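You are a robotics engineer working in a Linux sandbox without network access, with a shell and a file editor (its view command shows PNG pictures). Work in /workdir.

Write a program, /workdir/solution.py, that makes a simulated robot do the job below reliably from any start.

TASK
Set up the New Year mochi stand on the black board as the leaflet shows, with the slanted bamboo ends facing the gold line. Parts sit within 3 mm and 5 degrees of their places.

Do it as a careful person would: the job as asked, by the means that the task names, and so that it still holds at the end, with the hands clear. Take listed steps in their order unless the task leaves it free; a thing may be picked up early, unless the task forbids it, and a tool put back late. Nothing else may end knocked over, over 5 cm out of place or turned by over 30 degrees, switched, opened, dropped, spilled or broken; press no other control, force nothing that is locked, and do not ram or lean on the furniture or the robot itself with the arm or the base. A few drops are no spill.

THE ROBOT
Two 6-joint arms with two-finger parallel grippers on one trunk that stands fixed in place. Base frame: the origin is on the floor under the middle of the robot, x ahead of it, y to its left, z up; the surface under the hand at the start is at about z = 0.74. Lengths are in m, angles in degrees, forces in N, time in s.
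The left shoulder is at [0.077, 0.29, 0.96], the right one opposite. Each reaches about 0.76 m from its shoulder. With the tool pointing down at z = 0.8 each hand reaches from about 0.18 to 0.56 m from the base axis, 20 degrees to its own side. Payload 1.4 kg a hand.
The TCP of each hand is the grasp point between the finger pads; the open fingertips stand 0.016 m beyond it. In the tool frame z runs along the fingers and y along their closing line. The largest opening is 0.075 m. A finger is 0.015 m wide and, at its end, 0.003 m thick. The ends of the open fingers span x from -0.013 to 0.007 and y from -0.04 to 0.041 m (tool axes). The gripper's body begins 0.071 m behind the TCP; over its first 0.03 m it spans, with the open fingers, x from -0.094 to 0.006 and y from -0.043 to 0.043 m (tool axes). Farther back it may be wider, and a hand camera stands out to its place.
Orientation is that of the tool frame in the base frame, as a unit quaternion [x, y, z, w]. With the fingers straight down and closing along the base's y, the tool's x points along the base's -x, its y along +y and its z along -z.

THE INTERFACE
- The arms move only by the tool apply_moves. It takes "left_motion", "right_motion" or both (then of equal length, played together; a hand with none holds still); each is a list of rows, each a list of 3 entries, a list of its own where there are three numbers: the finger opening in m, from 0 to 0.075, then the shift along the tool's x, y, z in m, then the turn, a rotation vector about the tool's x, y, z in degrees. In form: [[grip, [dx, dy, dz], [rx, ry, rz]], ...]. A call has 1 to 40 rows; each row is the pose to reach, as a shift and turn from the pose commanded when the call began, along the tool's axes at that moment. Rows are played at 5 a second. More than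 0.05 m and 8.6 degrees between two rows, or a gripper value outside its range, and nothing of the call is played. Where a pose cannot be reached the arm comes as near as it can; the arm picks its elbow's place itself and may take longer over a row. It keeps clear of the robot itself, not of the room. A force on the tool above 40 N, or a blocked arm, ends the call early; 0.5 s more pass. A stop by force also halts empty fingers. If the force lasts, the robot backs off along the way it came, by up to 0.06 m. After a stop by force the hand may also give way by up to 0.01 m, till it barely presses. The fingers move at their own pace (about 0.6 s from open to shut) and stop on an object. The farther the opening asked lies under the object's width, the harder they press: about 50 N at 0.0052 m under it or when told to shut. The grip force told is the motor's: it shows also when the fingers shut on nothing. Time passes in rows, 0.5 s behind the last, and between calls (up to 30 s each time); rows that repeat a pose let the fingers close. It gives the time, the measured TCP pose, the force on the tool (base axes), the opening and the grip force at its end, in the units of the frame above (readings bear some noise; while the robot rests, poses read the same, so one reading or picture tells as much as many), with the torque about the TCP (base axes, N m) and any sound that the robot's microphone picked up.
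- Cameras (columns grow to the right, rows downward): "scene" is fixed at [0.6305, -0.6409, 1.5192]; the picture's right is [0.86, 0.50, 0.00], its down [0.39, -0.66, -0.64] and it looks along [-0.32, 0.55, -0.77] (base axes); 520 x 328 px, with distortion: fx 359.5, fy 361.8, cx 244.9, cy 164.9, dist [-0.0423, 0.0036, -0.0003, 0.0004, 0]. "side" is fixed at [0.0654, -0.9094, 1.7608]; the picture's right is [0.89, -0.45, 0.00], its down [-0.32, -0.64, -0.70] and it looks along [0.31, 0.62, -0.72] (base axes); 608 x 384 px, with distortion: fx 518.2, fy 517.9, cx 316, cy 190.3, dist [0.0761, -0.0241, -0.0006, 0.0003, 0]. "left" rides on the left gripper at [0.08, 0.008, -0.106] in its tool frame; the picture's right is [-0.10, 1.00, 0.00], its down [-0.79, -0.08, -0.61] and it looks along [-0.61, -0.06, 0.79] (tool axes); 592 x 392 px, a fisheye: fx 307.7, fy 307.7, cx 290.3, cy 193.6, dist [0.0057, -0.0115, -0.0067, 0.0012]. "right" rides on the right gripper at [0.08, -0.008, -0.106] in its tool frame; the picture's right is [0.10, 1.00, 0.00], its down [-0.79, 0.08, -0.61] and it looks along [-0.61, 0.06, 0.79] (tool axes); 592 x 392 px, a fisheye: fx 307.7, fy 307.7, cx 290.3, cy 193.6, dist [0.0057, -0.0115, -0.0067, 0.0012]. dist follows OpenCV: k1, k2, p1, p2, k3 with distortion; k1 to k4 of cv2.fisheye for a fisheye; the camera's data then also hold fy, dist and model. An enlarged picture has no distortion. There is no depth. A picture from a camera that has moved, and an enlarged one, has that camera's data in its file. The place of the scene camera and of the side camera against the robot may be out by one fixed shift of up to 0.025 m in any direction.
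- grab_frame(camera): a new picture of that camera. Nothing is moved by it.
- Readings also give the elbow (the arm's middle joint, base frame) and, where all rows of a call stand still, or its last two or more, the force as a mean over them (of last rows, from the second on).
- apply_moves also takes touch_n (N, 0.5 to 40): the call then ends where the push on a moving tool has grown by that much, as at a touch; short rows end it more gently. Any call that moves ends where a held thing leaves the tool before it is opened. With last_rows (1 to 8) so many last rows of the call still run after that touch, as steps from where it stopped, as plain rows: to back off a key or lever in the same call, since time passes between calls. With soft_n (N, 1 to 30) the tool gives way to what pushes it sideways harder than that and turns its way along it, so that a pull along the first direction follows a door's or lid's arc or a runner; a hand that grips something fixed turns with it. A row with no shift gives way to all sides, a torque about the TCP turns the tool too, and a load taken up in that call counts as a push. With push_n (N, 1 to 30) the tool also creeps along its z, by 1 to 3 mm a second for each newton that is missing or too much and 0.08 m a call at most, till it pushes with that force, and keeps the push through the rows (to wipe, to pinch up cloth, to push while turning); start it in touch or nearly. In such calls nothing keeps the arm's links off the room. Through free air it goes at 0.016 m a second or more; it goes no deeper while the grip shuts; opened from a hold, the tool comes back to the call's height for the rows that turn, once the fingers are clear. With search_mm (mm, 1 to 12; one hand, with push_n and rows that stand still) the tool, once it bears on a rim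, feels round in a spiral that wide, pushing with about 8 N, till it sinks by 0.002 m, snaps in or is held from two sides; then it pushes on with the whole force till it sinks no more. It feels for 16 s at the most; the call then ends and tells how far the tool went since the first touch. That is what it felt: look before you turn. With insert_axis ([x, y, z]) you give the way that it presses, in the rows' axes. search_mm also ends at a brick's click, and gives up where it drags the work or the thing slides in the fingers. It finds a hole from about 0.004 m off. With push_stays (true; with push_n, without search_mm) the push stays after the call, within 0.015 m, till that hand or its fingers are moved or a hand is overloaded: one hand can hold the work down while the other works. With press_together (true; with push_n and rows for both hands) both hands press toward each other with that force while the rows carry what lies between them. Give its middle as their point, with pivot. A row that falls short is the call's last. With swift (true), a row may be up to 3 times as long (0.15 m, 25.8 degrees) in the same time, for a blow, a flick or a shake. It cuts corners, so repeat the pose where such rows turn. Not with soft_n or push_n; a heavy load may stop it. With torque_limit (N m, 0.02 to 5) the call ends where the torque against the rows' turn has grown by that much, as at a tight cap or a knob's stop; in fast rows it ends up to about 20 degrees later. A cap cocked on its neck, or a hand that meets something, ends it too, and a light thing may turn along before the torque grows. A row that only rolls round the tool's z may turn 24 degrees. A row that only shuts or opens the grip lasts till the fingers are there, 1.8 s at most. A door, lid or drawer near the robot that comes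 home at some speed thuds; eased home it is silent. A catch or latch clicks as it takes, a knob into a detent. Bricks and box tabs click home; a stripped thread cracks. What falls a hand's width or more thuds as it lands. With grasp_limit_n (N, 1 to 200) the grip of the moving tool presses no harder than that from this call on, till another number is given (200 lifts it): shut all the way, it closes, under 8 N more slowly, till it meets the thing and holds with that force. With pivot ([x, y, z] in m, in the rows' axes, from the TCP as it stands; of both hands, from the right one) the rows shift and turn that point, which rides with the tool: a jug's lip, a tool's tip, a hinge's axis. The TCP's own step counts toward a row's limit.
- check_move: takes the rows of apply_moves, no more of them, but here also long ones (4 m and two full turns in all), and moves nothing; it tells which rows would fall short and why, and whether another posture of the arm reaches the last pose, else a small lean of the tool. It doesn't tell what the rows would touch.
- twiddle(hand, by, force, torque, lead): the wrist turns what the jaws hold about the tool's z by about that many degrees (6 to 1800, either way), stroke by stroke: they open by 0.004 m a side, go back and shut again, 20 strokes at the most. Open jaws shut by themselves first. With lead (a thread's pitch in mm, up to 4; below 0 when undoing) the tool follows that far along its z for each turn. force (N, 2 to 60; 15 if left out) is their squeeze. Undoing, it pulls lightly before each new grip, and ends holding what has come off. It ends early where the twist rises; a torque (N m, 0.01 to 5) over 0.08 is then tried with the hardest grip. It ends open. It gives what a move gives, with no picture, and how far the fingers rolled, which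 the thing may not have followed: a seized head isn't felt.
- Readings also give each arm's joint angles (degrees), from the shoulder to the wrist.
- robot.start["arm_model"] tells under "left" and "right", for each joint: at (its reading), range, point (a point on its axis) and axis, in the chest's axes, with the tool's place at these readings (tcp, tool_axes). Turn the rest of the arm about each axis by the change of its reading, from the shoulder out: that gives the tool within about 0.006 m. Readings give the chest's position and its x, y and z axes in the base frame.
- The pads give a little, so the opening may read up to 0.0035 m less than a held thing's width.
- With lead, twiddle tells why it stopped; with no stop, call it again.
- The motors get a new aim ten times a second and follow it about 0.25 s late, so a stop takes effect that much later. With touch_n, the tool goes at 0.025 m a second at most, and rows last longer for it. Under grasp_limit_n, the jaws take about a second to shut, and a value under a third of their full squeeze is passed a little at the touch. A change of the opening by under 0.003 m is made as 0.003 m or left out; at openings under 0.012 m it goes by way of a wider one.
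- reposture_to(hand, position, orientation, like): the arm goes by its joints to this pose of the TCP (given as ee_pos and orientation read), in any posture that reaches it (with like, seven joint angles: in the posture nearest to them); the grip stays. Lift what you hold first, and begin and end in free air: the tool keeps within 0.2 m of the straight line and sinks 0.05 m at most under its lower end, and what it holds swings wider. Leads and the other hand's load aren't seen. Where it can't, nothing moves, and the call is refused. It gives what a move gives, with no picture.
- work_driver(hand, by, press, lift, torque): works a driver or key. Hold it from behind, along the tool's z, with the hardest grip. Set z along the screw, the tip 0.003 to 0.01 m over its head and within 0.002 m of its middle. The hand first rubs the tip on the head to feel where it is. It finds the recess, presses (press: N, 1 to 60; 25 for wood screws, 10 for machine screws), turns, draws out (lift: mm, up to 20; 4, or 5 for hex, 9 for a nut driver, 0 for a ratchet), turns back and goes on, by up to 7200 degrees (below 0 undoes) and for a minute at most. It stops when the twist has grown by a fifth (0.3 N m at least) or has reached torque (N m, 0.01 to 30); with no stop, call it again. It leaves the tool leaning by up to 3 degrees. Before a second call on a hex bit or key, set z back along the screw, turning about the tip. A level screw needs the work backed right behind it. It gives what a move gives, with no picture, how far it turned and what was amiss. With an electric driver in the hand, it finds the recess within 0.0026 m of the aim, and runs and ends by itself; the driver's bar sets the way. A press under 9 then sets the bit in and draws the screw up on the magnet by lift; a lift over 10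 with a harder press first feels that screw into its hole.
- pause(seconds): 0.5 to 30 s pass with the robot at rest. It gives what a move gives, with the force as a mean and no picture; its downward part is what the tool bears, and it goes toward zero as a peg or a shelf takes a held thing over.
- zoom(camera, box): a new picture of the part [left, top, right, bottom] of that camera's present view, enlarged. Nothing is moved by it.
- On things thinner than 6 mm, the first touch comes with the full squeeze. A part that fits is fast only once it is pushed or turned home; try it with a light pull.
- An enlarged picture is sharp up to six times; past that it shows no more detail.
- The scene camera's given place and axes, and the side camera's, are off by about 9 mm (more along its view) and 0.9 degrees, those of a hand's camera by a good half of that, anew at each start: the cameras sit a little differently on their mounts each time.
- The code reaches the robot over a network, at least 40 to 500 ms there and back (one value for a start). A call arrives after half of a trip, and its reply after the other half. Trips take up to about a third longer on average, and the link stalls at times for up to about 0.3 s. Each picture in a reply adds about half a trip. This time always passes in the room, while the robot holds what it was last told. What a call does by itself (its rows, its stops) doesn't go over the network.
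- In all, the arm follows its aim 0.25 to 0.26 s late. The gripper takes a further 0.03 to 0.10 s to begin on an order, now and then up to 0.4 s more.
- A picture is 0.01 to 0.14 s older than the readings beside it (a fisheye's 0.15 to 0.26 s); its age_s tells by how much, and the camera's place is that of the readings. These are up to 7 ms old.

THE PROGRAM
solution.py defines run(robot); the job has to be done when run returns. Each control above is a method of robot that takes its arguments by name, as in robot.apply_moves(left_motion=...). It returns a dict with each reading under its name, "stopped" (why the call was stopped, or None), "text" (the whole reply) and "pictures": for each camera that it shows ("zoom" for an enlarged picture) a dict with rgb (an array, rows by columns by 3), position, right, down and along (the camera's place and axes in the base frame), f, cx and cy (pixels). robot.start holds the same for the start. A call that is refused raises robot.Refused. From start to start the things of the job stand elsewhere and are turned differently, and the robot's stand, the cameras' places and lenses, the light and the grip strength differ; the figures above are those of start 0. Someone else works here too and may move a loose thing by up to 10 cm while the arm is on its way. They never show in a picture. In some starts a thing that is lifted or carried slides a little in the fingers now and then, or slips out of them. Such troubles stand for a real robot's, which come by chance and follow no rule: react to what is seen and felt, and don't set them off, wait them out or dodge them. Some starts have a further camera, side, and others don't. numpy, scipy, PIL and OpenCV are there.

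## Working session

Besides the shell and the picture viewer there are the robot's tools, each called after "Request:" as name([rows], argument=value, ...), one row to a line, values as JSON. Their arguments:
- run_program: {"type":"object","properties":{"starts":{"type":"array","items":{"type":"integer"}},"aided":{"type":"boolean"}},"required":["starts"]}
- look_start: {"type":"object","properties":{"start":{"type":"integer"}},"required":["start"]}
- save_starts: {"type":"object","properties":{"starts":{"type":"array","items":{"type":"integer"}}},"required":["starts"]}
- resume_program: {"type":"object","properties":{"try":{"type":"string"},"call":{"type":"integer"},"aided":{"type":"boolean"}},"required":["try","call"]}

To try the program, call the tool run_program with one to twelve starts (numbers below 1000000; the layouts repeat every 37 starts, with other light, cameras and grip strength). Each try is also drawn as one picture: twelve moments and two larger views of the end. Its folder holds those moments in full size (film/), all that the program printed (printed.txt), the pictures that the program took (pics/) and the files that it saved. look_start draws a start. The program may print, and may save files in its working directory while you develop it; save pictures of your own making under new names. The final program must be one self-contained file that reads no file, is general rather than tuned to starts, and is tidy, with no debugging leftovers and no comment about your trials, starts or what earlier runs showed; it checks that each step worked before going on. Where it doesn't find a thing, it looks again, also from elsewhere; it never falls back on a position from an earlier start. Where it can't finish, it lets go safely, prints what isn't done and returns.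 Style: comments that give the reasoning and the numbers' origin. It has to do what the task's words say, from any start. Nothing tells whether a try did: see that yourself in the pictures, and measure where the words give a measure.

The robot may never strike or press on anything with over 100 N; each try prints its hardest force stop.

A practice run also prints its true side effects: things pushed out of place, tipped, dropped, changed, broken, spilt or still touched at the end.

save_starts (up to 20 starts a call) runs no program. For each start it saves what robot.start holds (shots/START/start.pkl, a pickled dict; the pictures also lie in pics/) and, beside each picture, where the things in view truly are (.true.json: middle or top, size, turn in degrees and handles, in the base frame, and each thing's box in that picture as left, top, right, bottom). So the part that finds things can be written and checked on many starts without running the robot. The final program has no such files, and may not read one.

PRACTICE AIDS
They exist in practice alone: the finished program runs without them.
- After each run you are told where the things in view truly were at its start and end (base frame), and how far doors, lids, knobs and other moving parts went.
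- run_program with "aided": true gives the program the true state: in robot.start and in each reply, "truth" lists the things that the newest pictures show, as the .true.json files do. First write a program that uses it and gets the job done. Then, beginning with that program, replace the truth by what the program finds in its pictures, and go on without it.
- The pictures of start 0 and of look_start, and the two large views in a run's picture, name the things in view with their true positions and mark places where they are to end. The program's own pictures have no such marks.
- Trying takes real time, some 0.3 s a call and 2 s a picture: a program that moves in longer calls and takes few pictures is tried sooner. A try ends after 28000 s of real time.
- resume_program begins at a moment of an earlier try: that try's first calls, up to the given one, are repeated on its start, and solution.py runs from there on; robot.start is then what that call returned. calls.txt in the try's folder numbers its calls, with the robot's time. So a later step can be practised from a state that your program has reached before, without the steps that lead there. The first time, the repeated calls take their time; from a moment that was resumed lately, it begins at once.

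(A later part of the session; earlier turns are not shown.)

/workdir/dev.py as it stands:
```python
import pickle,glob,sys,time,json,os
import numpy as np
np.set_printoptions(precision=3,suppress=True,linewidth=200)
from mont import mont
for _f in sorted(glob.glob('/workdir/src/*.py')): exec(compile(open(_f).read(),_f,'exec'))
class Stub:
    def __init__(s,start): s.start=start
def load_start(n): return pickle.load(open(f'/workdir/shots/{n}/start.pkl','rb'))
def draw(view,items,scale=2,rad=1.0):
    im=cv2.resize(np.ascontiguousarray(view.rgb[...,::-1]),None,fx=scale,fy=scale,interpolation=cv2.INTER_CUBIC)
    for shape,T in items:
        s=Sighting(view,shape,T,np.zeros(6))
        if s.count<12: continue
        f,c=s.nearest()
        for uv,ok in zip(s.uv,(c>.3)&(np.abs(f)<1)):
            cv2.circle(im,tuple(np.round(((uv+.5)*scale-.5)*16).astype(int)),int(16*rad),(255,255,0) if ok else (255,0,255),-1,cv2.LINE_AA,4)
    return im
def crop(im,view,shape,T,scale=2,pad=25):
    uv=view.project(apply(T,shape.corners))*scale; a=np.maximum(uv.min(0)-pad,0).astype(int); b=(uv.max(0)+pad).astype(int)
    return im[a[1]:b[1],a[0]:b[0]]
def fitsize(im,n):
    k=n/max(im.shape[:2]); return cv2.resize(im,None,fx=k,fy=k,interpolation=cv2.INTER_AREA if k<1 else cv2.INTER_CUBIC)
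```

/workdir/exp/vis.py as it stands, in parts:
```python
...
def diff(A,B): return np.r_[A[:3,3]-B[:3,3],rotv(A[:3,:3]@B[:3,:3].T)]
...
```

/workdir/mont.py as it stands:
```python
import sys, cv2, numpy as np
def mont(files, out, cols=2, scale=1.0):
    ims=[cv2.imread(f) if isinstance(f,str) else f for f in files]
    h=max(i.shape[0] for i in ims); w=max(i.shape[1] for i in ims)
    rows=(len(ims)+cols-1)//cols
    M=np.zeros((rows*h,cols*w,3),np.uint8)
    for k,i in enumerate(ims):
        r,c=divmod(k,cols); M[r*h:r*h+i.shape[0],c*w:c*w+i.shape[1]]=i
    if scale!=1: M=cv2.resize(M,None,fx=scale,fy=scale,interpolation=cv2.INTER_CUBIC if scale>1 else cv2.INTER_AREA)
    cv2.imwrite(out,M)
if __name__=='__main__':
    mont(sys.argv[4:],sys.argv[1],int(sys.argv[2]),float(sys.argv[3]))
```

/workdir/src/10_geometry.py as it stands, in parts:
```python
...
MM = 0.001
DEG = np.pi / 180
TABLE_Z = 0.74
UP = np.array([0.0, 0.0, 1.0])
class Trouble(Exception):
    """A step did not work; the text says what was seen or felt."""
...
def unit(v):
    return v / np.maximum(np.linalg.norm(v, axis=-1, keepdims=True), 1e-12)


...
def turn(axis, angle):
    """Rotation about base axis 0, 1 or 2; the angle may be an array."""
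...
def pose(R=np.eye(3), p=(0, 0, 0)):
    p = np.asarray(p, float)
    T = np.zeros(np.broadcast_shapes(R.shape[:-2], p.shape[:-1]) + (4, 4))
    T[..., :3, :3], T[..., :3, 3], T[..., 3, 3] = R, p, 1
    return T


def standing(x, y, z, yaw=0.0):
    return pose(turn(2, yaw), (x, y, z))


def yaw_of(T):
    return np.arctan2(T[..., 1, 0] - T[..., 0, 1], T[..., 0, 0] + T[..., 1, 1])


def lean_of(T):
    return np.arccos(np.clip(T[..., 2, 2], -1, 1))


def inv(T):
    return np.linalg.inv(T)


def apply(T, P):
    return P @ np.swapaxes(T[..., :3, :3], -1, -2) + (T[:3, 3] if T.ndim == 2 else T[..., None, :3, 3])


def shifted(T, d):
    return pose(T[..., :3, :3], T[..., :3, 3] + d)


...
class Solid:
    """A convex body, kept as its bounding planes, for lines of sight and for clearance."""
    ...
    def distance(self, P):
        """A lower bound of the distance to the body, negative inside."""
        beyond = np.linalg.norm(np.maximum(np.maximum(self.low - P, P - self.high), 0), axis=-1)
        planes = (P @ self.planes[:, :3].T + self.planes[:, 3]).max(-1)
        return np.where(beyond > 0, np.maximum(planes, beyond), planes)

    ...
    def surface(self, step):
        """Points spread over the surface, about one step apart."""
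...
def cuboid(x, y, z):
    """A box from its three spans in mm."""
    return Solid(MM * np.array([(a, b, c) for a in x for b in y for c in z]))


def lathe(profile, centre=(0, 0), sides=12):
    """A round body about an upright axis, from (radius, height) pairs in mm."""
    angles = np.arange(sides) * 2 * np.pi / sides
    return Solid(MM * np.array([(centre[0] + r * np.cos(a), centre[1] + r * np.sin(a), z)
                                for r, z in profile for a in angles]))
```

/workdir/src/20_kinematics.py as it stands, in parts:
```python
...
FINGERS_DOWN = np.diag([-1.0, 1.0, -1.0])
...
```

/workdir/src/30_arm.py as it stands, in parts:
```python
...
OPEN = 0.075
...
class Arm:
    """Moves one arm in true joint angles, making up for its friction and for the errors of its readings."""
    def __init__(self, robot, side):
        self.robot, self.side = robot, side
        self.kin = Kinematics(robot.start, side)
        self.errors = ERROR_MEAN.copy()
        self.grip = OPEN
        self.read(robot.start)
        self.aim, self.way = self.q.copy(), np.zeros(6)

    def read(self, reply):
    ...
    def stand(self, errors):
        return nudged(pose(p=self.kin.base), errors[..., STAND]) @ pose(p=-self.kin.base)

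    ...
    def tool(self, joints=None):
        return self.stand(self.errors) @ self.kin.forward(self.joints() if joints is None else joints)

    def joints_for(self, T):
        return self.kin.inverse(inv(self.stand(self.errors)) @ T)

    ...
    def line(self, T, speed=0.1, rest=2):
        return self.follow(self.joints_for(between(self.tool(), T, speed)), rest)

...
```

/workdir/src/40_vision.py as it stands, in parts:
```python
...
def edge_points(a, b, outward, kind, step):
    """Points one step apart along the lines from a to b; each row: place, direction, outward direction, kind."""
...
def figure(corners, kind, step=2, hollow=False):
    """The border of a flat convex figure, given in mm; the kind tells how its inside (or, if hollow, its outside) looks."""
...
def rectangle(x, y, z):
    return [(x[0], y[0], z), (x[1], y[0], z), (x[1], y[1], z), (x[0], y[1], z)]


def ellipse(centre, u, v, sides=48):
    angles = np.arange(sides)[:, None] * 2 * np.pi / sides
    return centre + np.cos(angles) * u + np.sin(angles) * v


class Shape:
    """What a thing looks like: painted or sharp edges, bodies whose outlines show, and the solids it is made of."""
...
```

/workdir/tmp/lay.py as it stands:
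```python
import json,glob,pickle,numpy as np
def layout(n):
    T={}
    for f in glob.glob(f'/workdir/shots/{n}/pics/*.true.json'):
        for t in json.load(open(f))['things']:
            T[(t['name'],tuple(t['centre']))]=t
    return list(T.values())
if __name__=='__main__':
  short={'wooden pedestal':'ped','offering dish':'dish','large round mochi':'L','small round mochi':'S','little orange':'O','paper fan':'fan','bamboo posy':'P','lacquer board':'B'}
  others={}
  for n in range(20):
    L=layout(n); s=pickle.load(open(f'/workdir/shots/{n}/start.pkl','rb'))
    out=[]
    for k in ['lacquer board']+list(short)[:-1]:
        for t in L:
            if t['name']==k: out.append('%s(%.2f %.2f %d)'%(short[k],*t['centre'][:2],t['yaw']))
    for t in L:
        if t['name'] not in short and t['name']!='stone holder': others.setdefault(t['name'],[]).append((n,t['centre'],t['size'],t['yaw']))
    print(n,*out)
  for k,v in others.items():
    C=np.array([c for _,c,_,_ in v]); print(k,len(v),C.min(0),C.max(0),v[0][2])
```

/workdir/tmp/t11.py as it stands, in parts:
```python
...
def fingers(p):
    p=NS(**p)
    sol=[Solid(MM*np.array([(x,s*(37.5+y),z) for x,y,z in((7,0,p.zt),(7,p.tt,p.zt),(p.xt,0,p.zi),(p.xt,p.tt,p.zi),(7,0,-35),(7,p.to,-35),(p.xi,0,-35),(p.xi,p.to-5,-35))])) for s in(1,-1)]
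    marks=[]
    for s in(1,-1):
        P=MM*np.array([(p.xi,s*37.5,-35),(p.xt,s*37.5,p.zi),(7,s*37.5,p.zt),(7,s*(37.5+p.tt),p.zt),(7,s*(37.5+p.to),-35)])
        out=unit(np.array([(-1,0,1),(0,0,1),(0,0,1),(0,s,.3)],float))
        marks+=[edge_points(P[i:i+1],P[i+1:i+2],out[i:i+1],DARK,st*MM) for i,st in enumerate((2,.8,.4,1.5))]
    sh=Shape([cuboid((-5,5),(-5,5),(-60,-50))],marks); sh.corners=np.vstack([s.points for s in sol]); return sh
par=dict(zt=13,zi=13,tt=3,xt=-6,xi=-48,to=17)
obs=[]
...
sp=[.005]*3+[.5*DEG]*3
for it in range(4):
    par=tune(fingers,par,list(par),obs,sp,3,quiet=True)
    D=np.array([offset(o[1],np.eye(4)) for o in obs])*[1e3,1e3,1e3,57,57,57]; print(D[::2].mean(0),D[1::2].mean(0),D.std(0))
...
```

View /workdir/tmp/a.png

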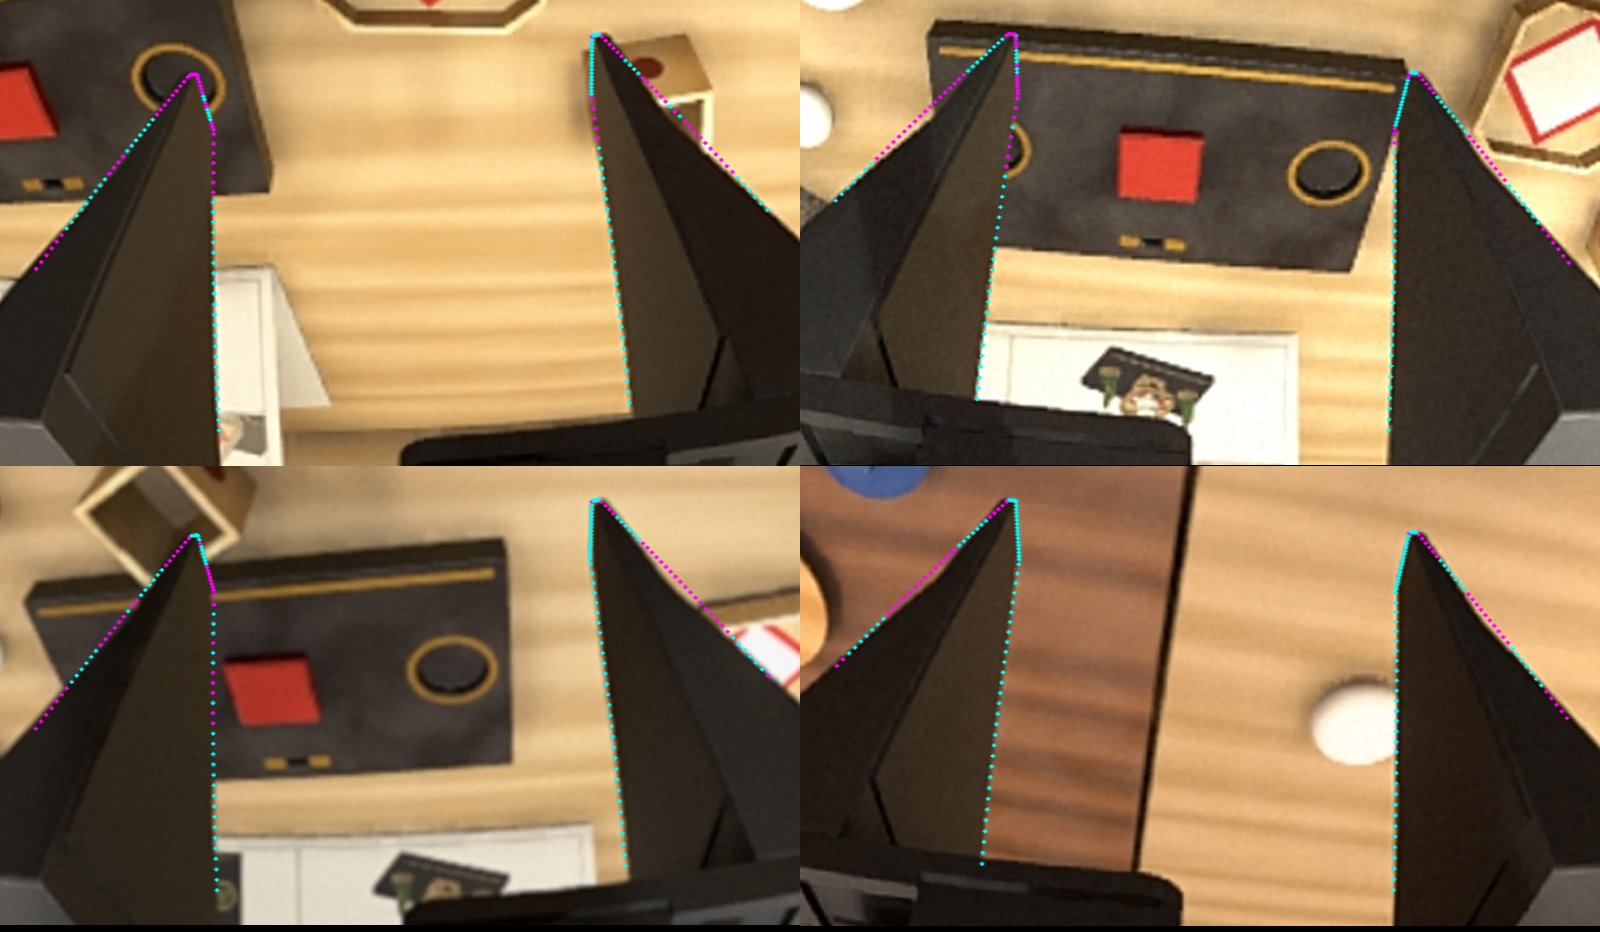

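```bash
cd /workdir; python3 - <<'E'
s=open('tmp/t11.py').read()
s=s.replace("(7,s*(37.5+p.to),-35)])\n","(7,s*(37.5+p.tk),p.zk),(7,s*(37.5+p.to),-35)])\n").replace("(0,s,.3)],","(0,s,.3),(0,s,.3)],").replace("(2,.8,.4,1.5)","(2,.8,.4,1.5,1.5)")
s=s.replace("par=dict(zt=13,zi=13,tt=3,xt=-6,xi=-48,to=17)","par=dict(zt=15.5,zi=15,tt=2.3,xt=-6.4,xi=-39.7,to=17.2,tk=10.3,zk=-19)").replace("list(par),obs","[k for k in par if k not in('zt',)],obs").replace("range(4):\n    par","range(3):\n    par")
open('tmp/t11.py','w').write(s)
E
python3 tmp/t11.py
```

```text
{'zi': 15.75, 'tt': 2.6, 'xt': -6.5, 'xi': -40.83, 'to': 17.52, 'tk': 7.97, 'zk': -14.5} q 0.84 rms 0.357
[ 0.389 -1.138  0.496  0.155 -0.355 -0.117] [ 0.311 -1.301 -1.812  0.19  -0.424  0.155] [5.186 2.959 5.034 0.328 0.276 0.345]
{'zi': 15.92, 'tt': 2.69, 'xt': -6.39, 'xi': -41.21, 'to': 17.42, 'tk': 7.6, 'zk': -11.55} q 0.87 rms 0.286
[ 0.332 -1.183  0.168  0.031 -0.082 -0.147] [-0.105 -1.439 -1.444  0.317 -0.143  0.167] [4.909 2.937 4.82  0.355 0.299 0.358]
{'zi': 15.9, 'tt': 2.71, 'xt': -6.37, 'xi': -41.27, 'to': 17.42, 'tk': 7.54, 'zk': -11.33} q 0.87 rms 0.282
[ 0.307 -1.198  0.145  0.011 -0.05  -0.17 ] [-0.135 -1.429 -1.454  0.339 -0.118  0.184] [4.91  2.933 4.819 0.374 0.291 0.361]
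[-0.175 -0.149 -1.449 -0.153 -0.032  0.052] 0.7472043288476539
[-0.997  0.209 -1.836 -0.093  0.275  0.021] 0.7190771478367602
```

View /workdir/tmp/a.png

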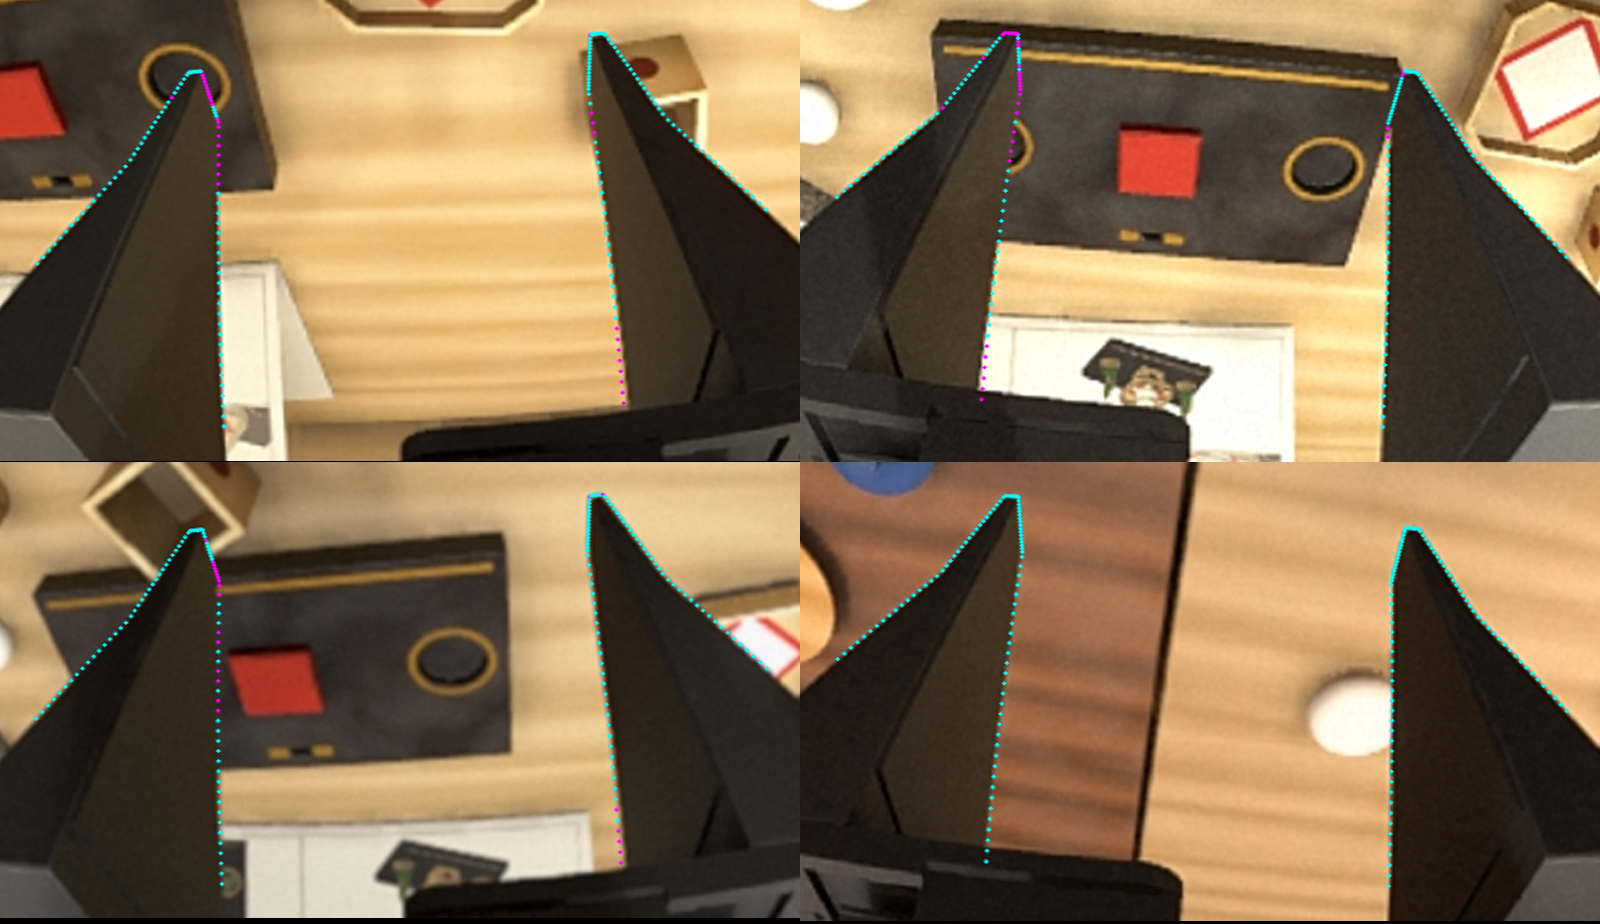

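```bash
cd /workdir; cat > src/50_shapes.py <<'E'


# ---------------------------------------------------------------- the things and the hand
# Sizes are in mm, measured in close pictures from several sides. A part's origin is the middle of
# its foot, and its axes are the board's once it stands in its place: x away from the gold line.

def square(half, z):
    return rectangle((-half, half), (-half, half), z)


def circle(radius, z, x=0, y=0):
    return ellipse([x, y, z], [radius, 0, 0], [0, radius, 0])


def quarters(points):
    return [np.array(points, float) @ turn(2, k * np.pi / 2).T for k in range(4)]


def octagon(half, corner, z):
    return np.vstack(quarters([(half, -corner, z), (half, corner, z)]))


def stroke(a, b, outward, kind, step=2):
    return edge_points(MM * np.array([a]), MM * np.array([b]), unit(np.array([outward], float)), kind, step * MM)


def board_shape():
    """The origin is the middle of the red block, on the board's top face."""
    slab = cuboid((-70, 82), (-130, 130), (-22, 0))
    block = Solid(MM * np.vstack([square(22.2, 0), square(22.2, 8.6), square(21, 10)]))
    gold = [figure(circle(r, 0.5, y=y), WARM, 3, hollow=r < 22) for y in (-98, 98) for r in (24.1, 19.9)]
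    gold += [figure(rectangle((-64.1, -59.7), (-122.2, 122.2), 0.5), WARM, 4)]
    gold += [figure(rectangle((62, 70.2), y, 0.5), WARM) for y in ((7.6, 20.1), (-20.1, -7.6))]
    return Shape([slab, block], gold, [(block, RED), (slab, COOL)], 3)


def pedestal_shape():
    section = (28, 0), (28, 48), (24.4, 48), (23.05, 47.2), (23.05, 0)
    walls = [Solid(MM * wall) for wall in quarters([(x, s * x, z) for s in (1, -1) for x, z in section])]
    marks = [figure(square(28, 48), LIGHT), figure(square(23.05, 47.2), LIGHT, hollow=True)]
    marks += [figure(dot, RED, 1.5) for dot in quarters(ellipse([28.2, 0, 24], [0, 9.1, 0], [0, 0, 9.1]))]
    marks += [stroke(a, b, a * [1, 1, 0], ANY) for a, b in quarters([(28, 28, 2), (28, 28, 46)])]
    return Shape(walls, marks)


def dish_shape():
    outer, inner = octagon(52, 36.4, 26), octagon(48.7, 33.95, 26)
    walls = [Solid(MM * np.array([(x, y, z) for x, y, _ in (outer[i - 1], outer[i], inner[i - 1], inner[i])
                                  for z in (8.2, 26)])) for i in range(8)]
    floor = Solid(MM * np.vstack([octagon(52, 36.4, 8.2), octagon(52, 36.4, 11.9)]))
    marks = [figure(outer, LIGHT, 3), figure(inner, LIGHT, 3, hollow=True), figure(octagon(52, 36.4, 8.2), ANY, 3)]
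    marks += [figure(np.vstack(quarters([(r, 0, 12.4)])), RED, 3, hollow=r < 40) for r in (47.4, 39)]
    return Shape(walls + [floor, cuboid((-22, 22), (-22, 22), (0, 8.2))], marks)


def mochi_shape(radius, height):
    """Two quarter ellipses that meet at 0.39 of the height, between a flat foot and a flat top."""
    arc = np.linspace(0, np.pi / 2, 7)
    profile = [(0.895 + 0.105 * np.cos(a), 0.39 - 0.39 * np.sin(a)) for a in arc[::2]]
    profile += [(0.43 + 0.57 * np.cos(a), 0.39 + 0.61 * np.sin(a)) for a in arc[1:]]
    body = lathe(np.array(profile) * (radius, height), sides=40)
    return Shape([body], outlines=[(body, PALE)], step=1.5)


def orange_shape():
    body = lathe([(9.7, 0), (15.4, 9.9), (15.55, 15.75), (12.6, 22.65), (8.4, 24.5)], sides=40)
    leaf = Solid(MM * np.array([(s * half, -along, z) for along, half in ((0, 0), (5, 4.05), (11.1, 3.6), (15.1, 0))
                                for s in (1, -1) for z in (25.8, 26.4)]))
    return Shape([body, leaf], outlines=[(body, WARM), (leaf, GREEN)], step=1)


def posy_shape():
    pot = lathe([(18, 0), (18, 29.4), (17.3, 30.1)], sides=32)
    stalks, marks = [], [figure(circle(16.9, 30.3), GREEN)]
    for z, way in itertools.product((13.5, 22.5), (1, -1)):  # the two cords round the pot
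        marks.append(figure(circle(18.3, z + way), DARK))
        marks[-1][:, 6:9] = way * UP
    for middle in (6.9, 0, 92.3), (-4.16, 6.62, 74.3), (-4.16, -6.62, 62.3):
        def cut(r, middle=np.array(middle)):
            return ellipse(middle, [r, 0, 1.486 * r], [0, r, 0], 24)
        stalks.append(Solid(MM * np.vstack([cut(6.1), cut(6.1) * [1, 1, 0] + [0, 0, 30.1]])))
        marks += [figure(cut(r) + [0, 0, 0.2], LIGHT, 1.5, hollow=r < 5) for r in (6, 3.76)]
    return Shape([pot] + stalks, marks, [(stalk, GREEN) for stalk in stalks] + [(pot, ANY)])


FAN_HUB = np.array([0, 0, 108.3])


def fan_shape():
    """The leaf has ten ribs, red and gold by turns, with the two middle ones red."""
    angles = np.linspace(-65, 65, 11) * DEG
    rim = FAN_HUB + 52 * np.c_[0 * angles, np.sin(angles), np.cos(angles)]
    leaf = Solid(MM * np.vstack([np.vstack([rim, FAN_HUB]) + [x, 0, 0] for x in (1.5, -1.5)]))
    stem = cuboid((-2, 2), (-5, 5), (0, 116))
    marks = [stroke(0.7 * FAN_HUB + 0.3 * rim[i] + [x, 0, 0], rim[i] + [x, 0, 0],
                    way * np.array([0, np.cos(angles[i]), -np.sin(angles[i])]), RED, 3)
             for x in (1.6, -1.6) for i, way in zip((1, 2, 3, 4, 6, 7, 8, 9), itertools.cycle((1, -1)))]
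    return Shape([leaf, stem], marks, [(leaf, WARM), (stem, RED)])


def holder_shape():
    stone = cuboid((-28, 28), (-33, 33), (0, 34))
    return Shape([stone], outlines=[(stone, COOL)])


def leaflet_shape():
    tent = Solid(MM * np.array([(x, y, z) for y in (-210, 210) for x, z in ((-96.5, 0), (96.5, 0), (0, 265))]))
    face = [(-95.8, -210, 2), (-95.8, 210, 2), (0, 210, 265), (0, -210, 265)]
    return Shape([tent], [figure(np.array(face) - [0.5, 0, 0], PALE, 6)])


# The hand, in the tool frame. The fingers are given shut; the first lies on the side of +y.
FINGER_SECTIONS = (16, -6.4, 2.7), (-11.3, -25, 7.5), (-38, -46, 18.7), (-57, -94, 26), (-72, -94, 26)  # z, back, thickness
FINGERS = [[Solid(MM * np.array([(x, side * y, z) for z, back, thick in sections for x in (7, back) for y in (0, thick)]))
            for sections in (FINGER_SECTIONS[:2], FINGER_SECTIONS[1:3], FINGER_SECTIONS[2:])] for side in (1, -1)]
PALM = [cuboid((-94, 8), (-44, 44), (-100, -70)), lathe([(32, -200), (32, -100)], (-44, 0), 8)]
CAMERA = [cuboid((-10, 102), (-24, 24), (-150, -103))]


def fingers_shape():
    """The outline of the open fingers, as their own camera sees it."""
    path = np.array([(-41.3, 37.5, -35), (-6.4, 37.5, 15.9), (7, 37.5, 15.5), (7, 40.2, 15.5), (7, 45, -11.3), (7, 54.9, -35)])
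    outward = np.array([(-1, 0, 1), (0, 0, 1), (0, 0, 1), (0, 3, 1), (0, 3, 1)])
    marks = [stroke(path[i] * mirror, path[i + 1] * mirror, outward[i] * mirror, DARK, step)
             for mirror in ((1, 1, 1), (1, -1, 1)) for i, step in enumerate((2, 0.8, 0.4, 1.5, 1.5))]
    return Shape(PALM, marks)


def hand_points():
    """Points on the hand for clearance: the place with shut fingers, the side to which it moves as they open, and
    the room it needs, which grows away from the fingertips, as the error of the hand's direction does."""
    groups = [(solid.surface(step), side) for finger, side in zip(FINGERS, (1, -1))
              for solid, step in zip(finger, (6 * MM, 12 * MM, 24 * MM))]
    groups += [(solid.surface(24 * MM), 0) for solid in PALM + CAMERA]
    points = np.vstack([group for group, _ in groups])
    sides = np.concatenate([np.full(len(group), side) for group, side in groups])
    return points, np.outer(sides, (0, 1, 0)), 0.06 * np.linalg.norm(points - (0, 0, 0.012), axis=1)


HAND_POINTS, HAND_SIDES, HAND_ROOM = hand_points()


# ---------------------------------------------------------------- the parts and how to hold them

def pinch(point, heading, tilt, depth, floor=0):
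    """The tool's pose for a grip at a point of a part (mm), that deep between the pads. The fingers close
    level, across the heading, and lean that far along it (degrees); their tips stay above the floor."""
    R = turn(2, heading * DEG) @ turn(1, -tilt * DEG) @ FINGERS_DOWN
    T = pose(R, MM * (np.array(point) - R @ (-0.3 * depth, 0, 16 - depth)))
    lowest = apply(T, MM * np.array([(7, 0, 16), (-6.4, 0, 16)]))[:, 2].min()
    return shifted(T, max(0, floor * MM - lowest) * UP)


def round_grips(width, height, depth, floor, headings, tilts=range(-20, 51, 10)):
    return [(pinch((0, 0, height), heading, tilt, depth, floor), width) for heading in headings for tilt in tilts]


def dish_grips():
    """The dish is too wide for the hand, so it is held by its wall; the walls at the corners lie farther out."""
    return [(pinch(turn(2, wall * DEG) @ (60.5 if wall % 90 else 50.35, 0, 20), wall + way, tilt, 5, 15), 3.5)
            for wall in range(0, 360, 45) for way in (90, -90) for tilt in range(-20, 51, 10)]


def fan_grips():
    """By the faces of the leaf, from above or from either side; or by the stem's edges, which reaches farther."""
    grips = []
    for way, tilt in itertools.product((1, -1), range(-95, 96, 5)):
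        spoke = -way * np.clip(tilt, -45, 45) * DEG
        grips.append((pinch(FAN_HUB + (0, 30 * np.sin(spoke), 30 * np.cos(spoke)), 90 * way, tilt, 12), 3))
    return grips + [(pinch((0, 0, 80), heading, tilt, 6), 10) for heading in (0, 180) for tilt in range(60, 91, 10)]


class Thing:
    def __init__(self, name, shape):
        self.name, self.shape, self.pose = name, shape, None


class Part(Thing):
    """A part of the stand. Places: its foot on the board (mm). Turns: how many headings look the same.
    Sink: how deep it goes into or over what carries it (mm). Squeeze: the grip's limit (N)."""

    def __init__(self, name, shape, places, turns, sink, squeeze, grips):
        super().__init__(name, shape)
        self.turns, self.sink, self.squeeze = turns, sink * MM, squeeze
        self.places = np.array([standing(*MM * np.array(place), k * 2 * np.pi / turns) for place in places for k in range(turns)])
        self.grips, self.widths = np.array([T for T, _ in grips]), MM * np.array([width for _, width in grips])
        self.points = np.vstack([solid.surface(12 * MM) for solid in shape.solids])


def parts_in_order():
    """The parts in the leaflet's order. Soft food keeps a dent from 7 N on."""
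    around = range(0, 360, 18)
    return [Part("pedestal", pedestal_shape(), [(0, 0, 0)], 4, 10, 25, round_grips(56, 30, 14, 12, range(0, 360, 90))),
            Part("dish", dish_shape(), [(0, 0, 39.8)], 4, 8, 50, dish_grips()),
            Part("large mochi", mochi_shape(28.8, 23), [(0, 0, 52)], 20, 0, 4, round_grips(57, 9, 6, 3, around)),
            Part("small mochi", mochi_shape(22, 19), [(0, 0, 75)], 20, 0, 4, round_grips(43, 8, 5, 3, around)),
            Part("orange", orange_shape(), [(0, 0, 94)], 1, 0, 4, round_grips(30, 13, 7, 4, range(18, 378, 36))),
            Part("fan", fan_shape(), [(66, 0, -15)], 1, 15, 25, fan_grips()),
            *(Part("posy", posy_shape(), [(0, 98, -8), (0, -98, -8)], 1, 8, 25, round_grips(36, 22, 8, 13, range(0, 360, 15)))
              for _ in range(2))]
E
python3 - <<'E'
import time; t=time.time()
from dev import *
P=parts_in_order(); print(time.time()-t,len(HAND_POINTS),[(len(p.grips),len(p.points)) for p in P])
E
```

```text
0.43967628479003906 478 [(32, 224), (128, 356), (160, 464), (160, 432), (80, 244), (86, 136), (192, 339), (192, 339)]
```

```bash
cd /workdir; python3 - <<'E'
s=open('src/50_shapes.py').read()
s=s.replace("""        self.points = np.vstack([solid.surface(12 * MM) for solid in shape.solids])
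""","""        points = np.vstack([solid.surface(8 * MM) for solid in shape.solids])
        self.points = points[np.unique(np.floor(points / (8 * MM)), axis=0, return_index=True)[1]]
""")
open('src/50_shapes.py','w').write(s)
E
cat > src/70_planning.py <<'E'


# ---------------------------------------------------------------- clearance, ways and plans

FAR = 0.04           # distances beyond this don't matter
GAP = 7 * MM         # between each open finger and the part
HOVER = 22 * MM      # a part's foot above the mouth of its place; slow descents this long land best
TRAVEL_ROOM = 0.022  # beside a moving arm, which trails its aim and cuts corners
LINK_RADIUS = 0.04
TRUNK = [cuboid((-200, 120), (-400, 400), (0, 930)), cuboid((-100, 90), (-90, 90), (930, 1700))]
# Other people's things stand farther along the bench, none within 0.58 m of the board's middle.
NEIGHBOURS = [cuboid((-300, 400), y, (-22, 80)) for y in ((570, 1200), (-1200, -570))]
NEIGHBOURS += [cuboid((80, 400), (540, 1200), (-22, 250))]

Move = collections.namedtuple("Move", "cost arm grip width goal taker", defaults=[None])


def distances(points, needs, bodies):
    """For stacks of points that each need some room: the least distance to the table and to each body."""
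    x, y, z = (np.ascontiguousarray(c).ravel() for c in np.moveaxis(points, -1, 0))
    needs, count = np.broadcast_to(needs, points.shape[:-1]).ravel(), points.shape[-2]
    found = np.full((len(x) // count, len(bodies) + 1), FAR)
    found[:, 0] = np.minimum((z - TABLE_Z - needs).reshape(-1, count).min(1), FAR)
    for column, (T, solids) in enumerate(bodies, 1):
        corners = apply(T, np.vstack([solid.points for solid in solids]))
        low, high = corners.min(0) - FAR - needs.max(), corners.max(0) + FAR + needs.max()
        near = np.nonzero((y > low[1]) & (y < high[1]) & (z < high[2]) & (x > low[0]) & (x < high[0]))[0]
        local = apply(inv(T), np.c_[x[near], y[near], z[near]])
        for solid in solids:
            close = np.all(np.maximum(solid.low - local, local - solid.high) < (FAR + needs[near])[:, None], 1)
            np.minimum.at(found[:, column], near[close] // count, solid.distance(local[close]) - needs[near[close]])
    return found.reshape(points.shape[:-2] + (-1,))


def hand_bodies(tool, opening):
    """The hand as posed groups of solids, the camera last."""
    fingers = [(tool @ pose(p=(0, side * opening / 2, 0)), finger) for finger, side in zip(FINGERS, (1, -1))]
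    return fingers + [(tool, PALM), (tool, CAMERA)]


def link_points(arm, joints):
    """The elbow, the middle of the forearm, and the two joints of the wrist."""
    points = arm.kin.links(joints)[1]
    return np.stack([points[..., 2, :], points[..., 2:4, :].mean(-2), points[..., 3, :], points[..., 4, :]], -2)


def arm_bodies(arm, joints, opening):
    ball = lathe([(25, -40), (40, -20), (40, 20), (25, 40)], sides=6).points
    points = link_points(arm, joints)
    links = [Solid(np.vstack([ball + points[i], ball + points[j]])) for i, j in ((0, 2), (2, 3))]
    return [(np.eye(4), links)] + hand_bodies(arm.tool(joints), opening)


def arm_distances(arm, joints, opening, bodies, load=None):
    """Distances as above for the arm at a stack of joint angles; the load is points in the tool frame."""
    hand, needs = HAND_POINTS + HAND_SIDES * np.reshape(opening, (-1, 1, 1)) / 2, HAND_ROOM
    if load is not None:
        hand, needs = np.vstack([hand[0], load]), np.r_[needs, np.zeros(len(load))]
    points = np.concatenate([apply(arm.tool(joints), hand), link_points(arm, joints)], -2)
    return distances(points, np.r_[needs, np.full(4, LINK_RADIUS)], bodies)


def opening_for(width):
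    return np.minimum(width + 2 * GAP, OPEN)


def stand_off(part, T, tool):
    """Where the hand starts toward a grip: halfway between above it and behind it, 25 mm over the part's top."""
    way = unit(UP - tool[..., :3, 2])
    rise = apply(T, part.points)[..., 2].max(-1) - tool[..., 2, 3] + 0.016 * np.abs(tool[..., 2, 2]) + 0.025
    return shifted(tool, way * (rise / way[..., 2])[..., None])


class Scene:
    """What is known of the bench, and what the arms can do on it."""

    def __init__(self, arms):
        self.arms, self.parts = arms, parts_in_order()
        self.board, self.leaflet = Thing("board", board_shape()), Thing("leaflet", leaflet_shape())
        self.holder = Thing("fan holder", holder_shape())
        self.fan = next(part for part in self.parts if part.name == "fan")

    def other(self, arm):
        return self.arms[arm is self.arms[0]]

    def things(self, without=()):
        return [thing for thing in (self.board, self.leaflet, self.holder, *self.parts)
                if thing.pose is not None and thing not in without]

    def bodies(self, without=()):
        found = [(thing.pose, thing.shape.solids) for thing in self.things(without)] + [(np.eye(4), TRUNK)]
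        if self.board.pose is not None:
            found.append((standing(*self.board.pose[:3, 3]), NEIGHBOURS))
        return found

    def bodies_for(self, arm):
        """All that this arm must keep off, the other arm included, and the points of its own load."""
        other = self.other(arm)
        load = arm.load and apply(inv(arm.tool()) @ arm.load.pose, arm.load.points)
        return self.bodies([arm.load]) + arm_bodies(other, other.joints(), other.grip), load

    # Ways

    def way(self, arm, goal):
        """The shortest clear way to these joint angles, as corners, by way of poses above and behind its ends."""
        start = arm.joints()
        bodies, load = self.bodies_for(arm)
        ends = np.array([start, goal])
        end_room = arm_distances(arm, ends, arm.grip, bodies, load)
        known = {}

        def clear(a, b):
            if (a.tobytes(), b.tobytes()) not in known:
                path = np.linspace(a, b, int(np.abs(b - a).max() / (2 * DEG)) + 2)
                # Near its ends a way may be as tight as they are.
                gone = np.linalg.norm(arm.tool(path)[:, None, :3, 3] - arm.tool(ends)[:, :3, 3], axis=-1)
                need = np.minimum((end_room - 2 * MM + 0.2 * gone[..., None]).min(1), TRAVEL_ROOM)
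                known[a.tobytes(), b.tobytes()] = np.all(arm_distances(arm, path, arm.grip, bodies, load) >= need)
            return known[a.tobytes(), b.tobytes()]

        def corners(joints):
            T = arm.tool(joints)
            back = unit((arm.kin.base - T[:3, 3]) * (1, 1, 0))
            shifts = np.array([up * UP + b * back for up in (0.03, 0.06, 0.1, 0.15, 0.21) for b in (0, 0.04, 0.09, 0.16)])
            found = arm.joints_for(shifted(T, shifts))
            found[:, 3] = np.minimum(found[:, 3], 80 * DEG)  # high up, the hand has to lean forward
            return [joints, *found[arm.room(found) > 3 * DEG]]

        def length(way):
            return np.linalg.norm(np.diff(way, axis=0) * (1, 1, 1, 0.5, 0.5, 0.3), axis=1).sum()

        ways = [(start, a, b, goal) for a in corners(start) for b in corners(goal)]
        for way in sorted(ways, key=length):
            if clear(*way[:2]) and clear(*way[2:]) and clear(*way[1:3]):
                return np.array(way)
        return None

    # Plans

    def effort(self, arm, part, T, grips, widths, bodies):
        """How awkward it is to take or leave a part at T with these grips: infinite if impossible, else a sum
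        that grows as joints near their ends, as the hand leans, and as it nears something. Without bodies,
        only the joints are judged. T may be a stack."""
        tools = T @ grips
        stations = np.stack([tools, stand_off(part, T, tools), shifted(tools, (part.sink + HOVER) * UP)])
        joints = arm.joints_for(stations)
        room = arm.room(joints).min(0)
        cost = 2 * np.exp(-np.maximum(room, 0) / (6 * DEG)) + 0.2 * ((lean_of(tools @ FINGERS_DOWN) - 15 * DEG) / (45 * DEG)) ** 2
        # An arm that is nearly straight is soft up and down and can hardly correct its reach.
        cost = np.where(room > 2.5 * DEG, cost + 2 * np.exp(-np.maximum(joints[0, ..., 2] - 20 * DEG, 0) / (12 * DEG)), np.inf)
        able = np.isfinite(cost)
        if bodies and able.any():
            openings = opening_for(np.broadcast_to(widths, able.shape)[able])
            ways = np.stack([joints[0][able], (joints[0][able] + joints[1][able]) / 2, joints[1][able]])
            gaps = arm_distances(arm, ways, openings, bodies).min(0)
            cost[able] += np.where(gaps.min(-1) > 0, np.exp(-np.maximum(gaps, 0) / (5 * MM)).sum(-1), np.inf)
        return cost

    def efforts(self, part, T):
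        bodies = self.bodies([part])
        return np.array([self.effort(arm, part, T, part.grips, part.widths, bodies) for arm in self.arms])

    def free_places(self, part):
        places = self.board.pose @ part.places
        taken = [other.pose[:3, 3] for other in self.parts if other.name == part.name and other is not part and other.pose is not None]
        return np.array([T for T in places if all(np.linalg.norm(T[:3, 3] - p) > 0.03 for p in taken)])

    def free_spots(self, part):
        """Poses on the table, in front of the board or beside it, where a part can be set down for a new grip."""
        grid = [(x, y, TABLE_Z) for x in np.arange(-0.17, 0.06, 0.02) for y in np.arange(-0.36, 0.37, 0.02)]
        spots = np.array(grid) + self.board.pose[:3, 3] * (1, 1, 0)
        radius = np.linalg.norm(part.points[:, :2], axis=1).max()
        room = distances(spots[:, None] + 0.015 * UP, radius, self.bodies([part]))[:, 1:].min(1)
        spots = spots[(room > 0.018) & (spots[:, 0] - radius > self.board.pose[0, 3] - 0.21)]
        yaws = np.arange(0, 360, 15) * DEG
        return pose(turn(2, yaws), spots[:, None]).reshape(-1, 4, 4)

    def plan(self, part):
        """The next move of a part: to its place if one grip serves at both ends, else to a change of grip."""
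        places = self.free_places(part)
        here, there = self.efforts(part, part.pose), np.array([self.efforts(part, T) for T in places])
        k, a, g = np.unravel_index(np.argmin(here + there), there.shape)
        move = Move(here[a, g] + there[k, a, g], self.arms[a], part.grips[g], part.widths[g], places[k])
        if move.cost > 4:
            move = min(move, *self.regrips(part, here, there.min(0)), move, key=lambda m: m.cost)
        if not np.isfinite(move.cost):
            raise Trouble(f"no grip takes the {part.name} toward its place")
        return move

    def regrips(self, part, here, there):
        """Moves to a pose where a grip that serves here can give way to one that serves there.
        The fan can't stand by itself, so it goes from hand to hand in the air."""
        if part is self.fan:
            spots = np.array([standing(x, y, z, yaw * DEG) for x in (0.34, 0.38, 0.42) for y in (-0.12, -0.06, 0, 0.06, 0.12)
                              for z in (0.8, 0.84, 0.88) for yaw in range(-60, 61, 15)])
        else:
            spots = self.free_spots(part)
        bodies = self.bodies([part])
        if part is self.fan:
            spots = spots[distances(apply(spots, part.points), 0, bodies).min(1) > 0.035]
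        first, second = ([(a, g) for a in (0, 1) for g in np.argsort(costs[a])[:10] if np.isfinite(costs[a, g])]
                         for costs in (here, there))

        def legs(poses, bodies):
            return [np.array([costs[a, g] + self.effort(self.arms[a], part, poses, part.grips[g], part.widths[g], bodies)
                              for a, g in holds]) for costs, holds in ((here, first), (there, second))]

        if not (first and second and len(spots)):
            return []
        rough = sum(leg.min(0) for leg in legs(spots, None))
        order = np.argsort(rough)[:np.isfinite(rough).sum()]
        spots = spots[order[np.unique((np.linspace(0, 0.7, 60) ** 2 * len(order)).astype(int))]] if len(order) else spots[:1]
        to, on = legs(spots, bodies)
        total = to[:, None] + on
        for i, j, k in zip(*np.unravel_index(np.argsort(total, axis=None)[:300], total.shape)):
            (a, g), (b, h) = first[i], second[j]
            move = Move(total[i, j, k] + 1, self.arms[a], part.grips[g], part.widths[g], spots[k])
            if part is not self.fan or not np.isfinite(move.cost):
                return [move]
            taker = Move(0, self.arms[b], part.grips[h], part.widths[h], None)
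            giver = arm_bodies(move.arm, move.arm.joints_for(move.goal @ move.grip), opening_for(move.width))
            joints = taker.arm.joints_for(move.goal @ taker.grip)[None]
            if a != b and arm_distances(taker.arm, joints, opening_for(taker.width), giver).min() > 0.015:
                return [move._replace(taker=taker)]
        return []
E
sed -i 's/        self.grip = OPEN$/        self.grip, self.load = OPEN, None/' src/30_arm.py
cat > tmp/p1.py <<'E'
import sys; sys.path.insert(0,'tmp')
from dev import *
from lay import layout
NAME={'wooden pedestal':('pedestal',0),'offering dish':('dish',0),'large round mochi':('large mochi',0),'small round mochi':('small mochi',0),'little orange':('orange',90),'paper fan':('fan',90),'bamboo posy':('posy',90)}
def fill(sc,L):
    for t in L:
        c=t['centre']
        if t['name'] in NAME:
            n,d=NAME[t['name']]; p=[p for p in sc.parts if p.name==n and p.pose is None][0]; p.pose=standing(*c[:2],t['foot_top_z'][0],(t['yaw']+d)*DEG)
        if t['name']=='lacquer board': sc.board.pose=standing(c[0]-.006,c[1],.762)
        if t['name']=='stone holder': sc.holder.pose=standing(*c[:2],.74,(t['yaw']+90)*DEG)
        if t['name']=='mochi stand leaflet': sc.leaflet.pose=standing(*c[:2],.74,(t['yaw']+90)*DEG)
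def scene(n):
    stub=Stub(load_start(n)); arms=[Arm(stub,s) for s in('left','right')]; sc=Scene(arms); fill(sc,layout(n)); return sc
def desc(arm,T):
    q=arm.joints_for(T); z=T[:3,2]; return '%d°/%d'%(np.arccos(-z[2])/DEG,arm.room(q)/DEG)
if __name__=='__main__':
  for n in map(int,sys.argv[1:]):
    sc=scene(n); out=[]; t0=time.time()
    if sc.leaflet.pose is None: sc.leaflet.pose=standing(sc.board.pose[0,3]+.215,sc.board.pose[1,3]+(.07 if n in(16,18) else 0),.74)
    for p in sc.parts:
        for k in range(3):
            try: m=sc.plan(p)
            except Trouble as e: out.append(p.name+' FAIL'); p.pose=sc.free_places(p)[0]; break
            direct=m.goal[2,3]>.745 and m.taker is None
            out.append('%s%s %s %.1f %s>%s'%(p.name[:3],'' if direct else '*',m.arm.side[0],m.cost,desc(m.arm,p.pose@m.grip),desc(m.arm,m.goal@m.grip)))
            p.pose=m.goal
            if m.taker:
                p.pose=sc.free_places(p)[0]; out[-1]+=' (%s %.2f %.2f %.2f %d; %s>%s)'%(m.taker.arm.side[0],*m.goal[:3,3],yaw_of(m.goal)/DEG,desc(m.taker.arm,m.goal@m.taker.grip),desc(m.taker.arm,p.pose@m.taker.grip))
            if direct or m.taker: break
    print(n,'%.0fs'%(time.time()-t0),' | '.join(out),flush=True)
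E
python3 tmp/p1.py 0 1 2 3 4 5 6 7 8 9 > tmp/o1 & python3 tmp/p1.py 10 11 12 13 14 15 16 17 18 19 > tmp/o2; wait; cat tmp/o1 tmp/o2
```

```text
Traceback (most recent call last):
  File "/workdir/tmp/p1.py", line 23, in <module>
    try: m=sc.plan(p)
           ~~~~~~~^^^
  File "/workdir/src/70_planning.py", line 181, in plan
    here, there = self.efforts(part, part.pose), np.array([self.efforts(part, T) for T in places])
                  ~~~~~~~~~~~~^^^^^^^^^^^^^^^^^
  File "/workdir/src/70_planning.py", line 161, in efforts
    return np.array([self.effort(arm, part, T, part.grips, part.widths, bodies) for arm in self.arms])
                     ~~~~~~~~~~~^^^^^^^^^^^^^^^^^^^^^^^^^^^^^^^^^^^^^^^^^^^^^^^
  File "/workdir/src/70_planning.py", line 148, in effort
    cost = 2 * np.exp(-np.maximum(room, 0) / (6 * DEG)) + 0.2 * ((lean_of(tools @ FINGERS_DOWN) - 15 * DEG) / (45 * DEG)) ** 2
                                                                          ~~~~~~^~~~~~~~~~~~~~
ValueError: matmul: Input operand 1 has a mismatch in its core dimension 0, with gufunc signature (n?,k),(k,m?)->(n?,m?) (size 3 is different from 4)
Traceback (most recent call last):
  File "/workdir/tmp/p1.py", line 23, in <module>
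    try: m=sc.plan(p)
           ~~~~~~~^^^
  File "/workdir/src/70_planning.py", line 181, in plan
    here, there = self.efforts(part, part.pose), np.array([self.efforts(part, T) for T in places])
                  ~~~~~~~~~~~~^^^^^^^^^^^^^^^^^
  File "/workdir/src/70_planning.py", line 161, in efforts
    return np.array([self.effort(arm, part, T, part.grips, part.widths, bodies) for arm in self.arms])
                     ~~~~~~~~~~~^^^^^^^^^^^^^^^^^^^^^^^^^^^^^^^^^^^^^^^^^^^^^^^
  File "/workdir/src/70_planning.py", line 148, in effort
    cost = 2 * np.exp(-np.maximum(room, 0) / (6 * DEG)) + 0.2 * ((lean_of(tools @ FINGERS_DOWN) - 15 * DEG) / (45 * DEG)) ** 2
                                                                          ~~~~~~^~~~~~~~~~~~~~
ValueError: matmul: Input operand 1 has a mismatch in its core dimension 0, with gufunc signature (n?,k),(k,m?)->(n?,m?) (size 3 is different from 4)
```

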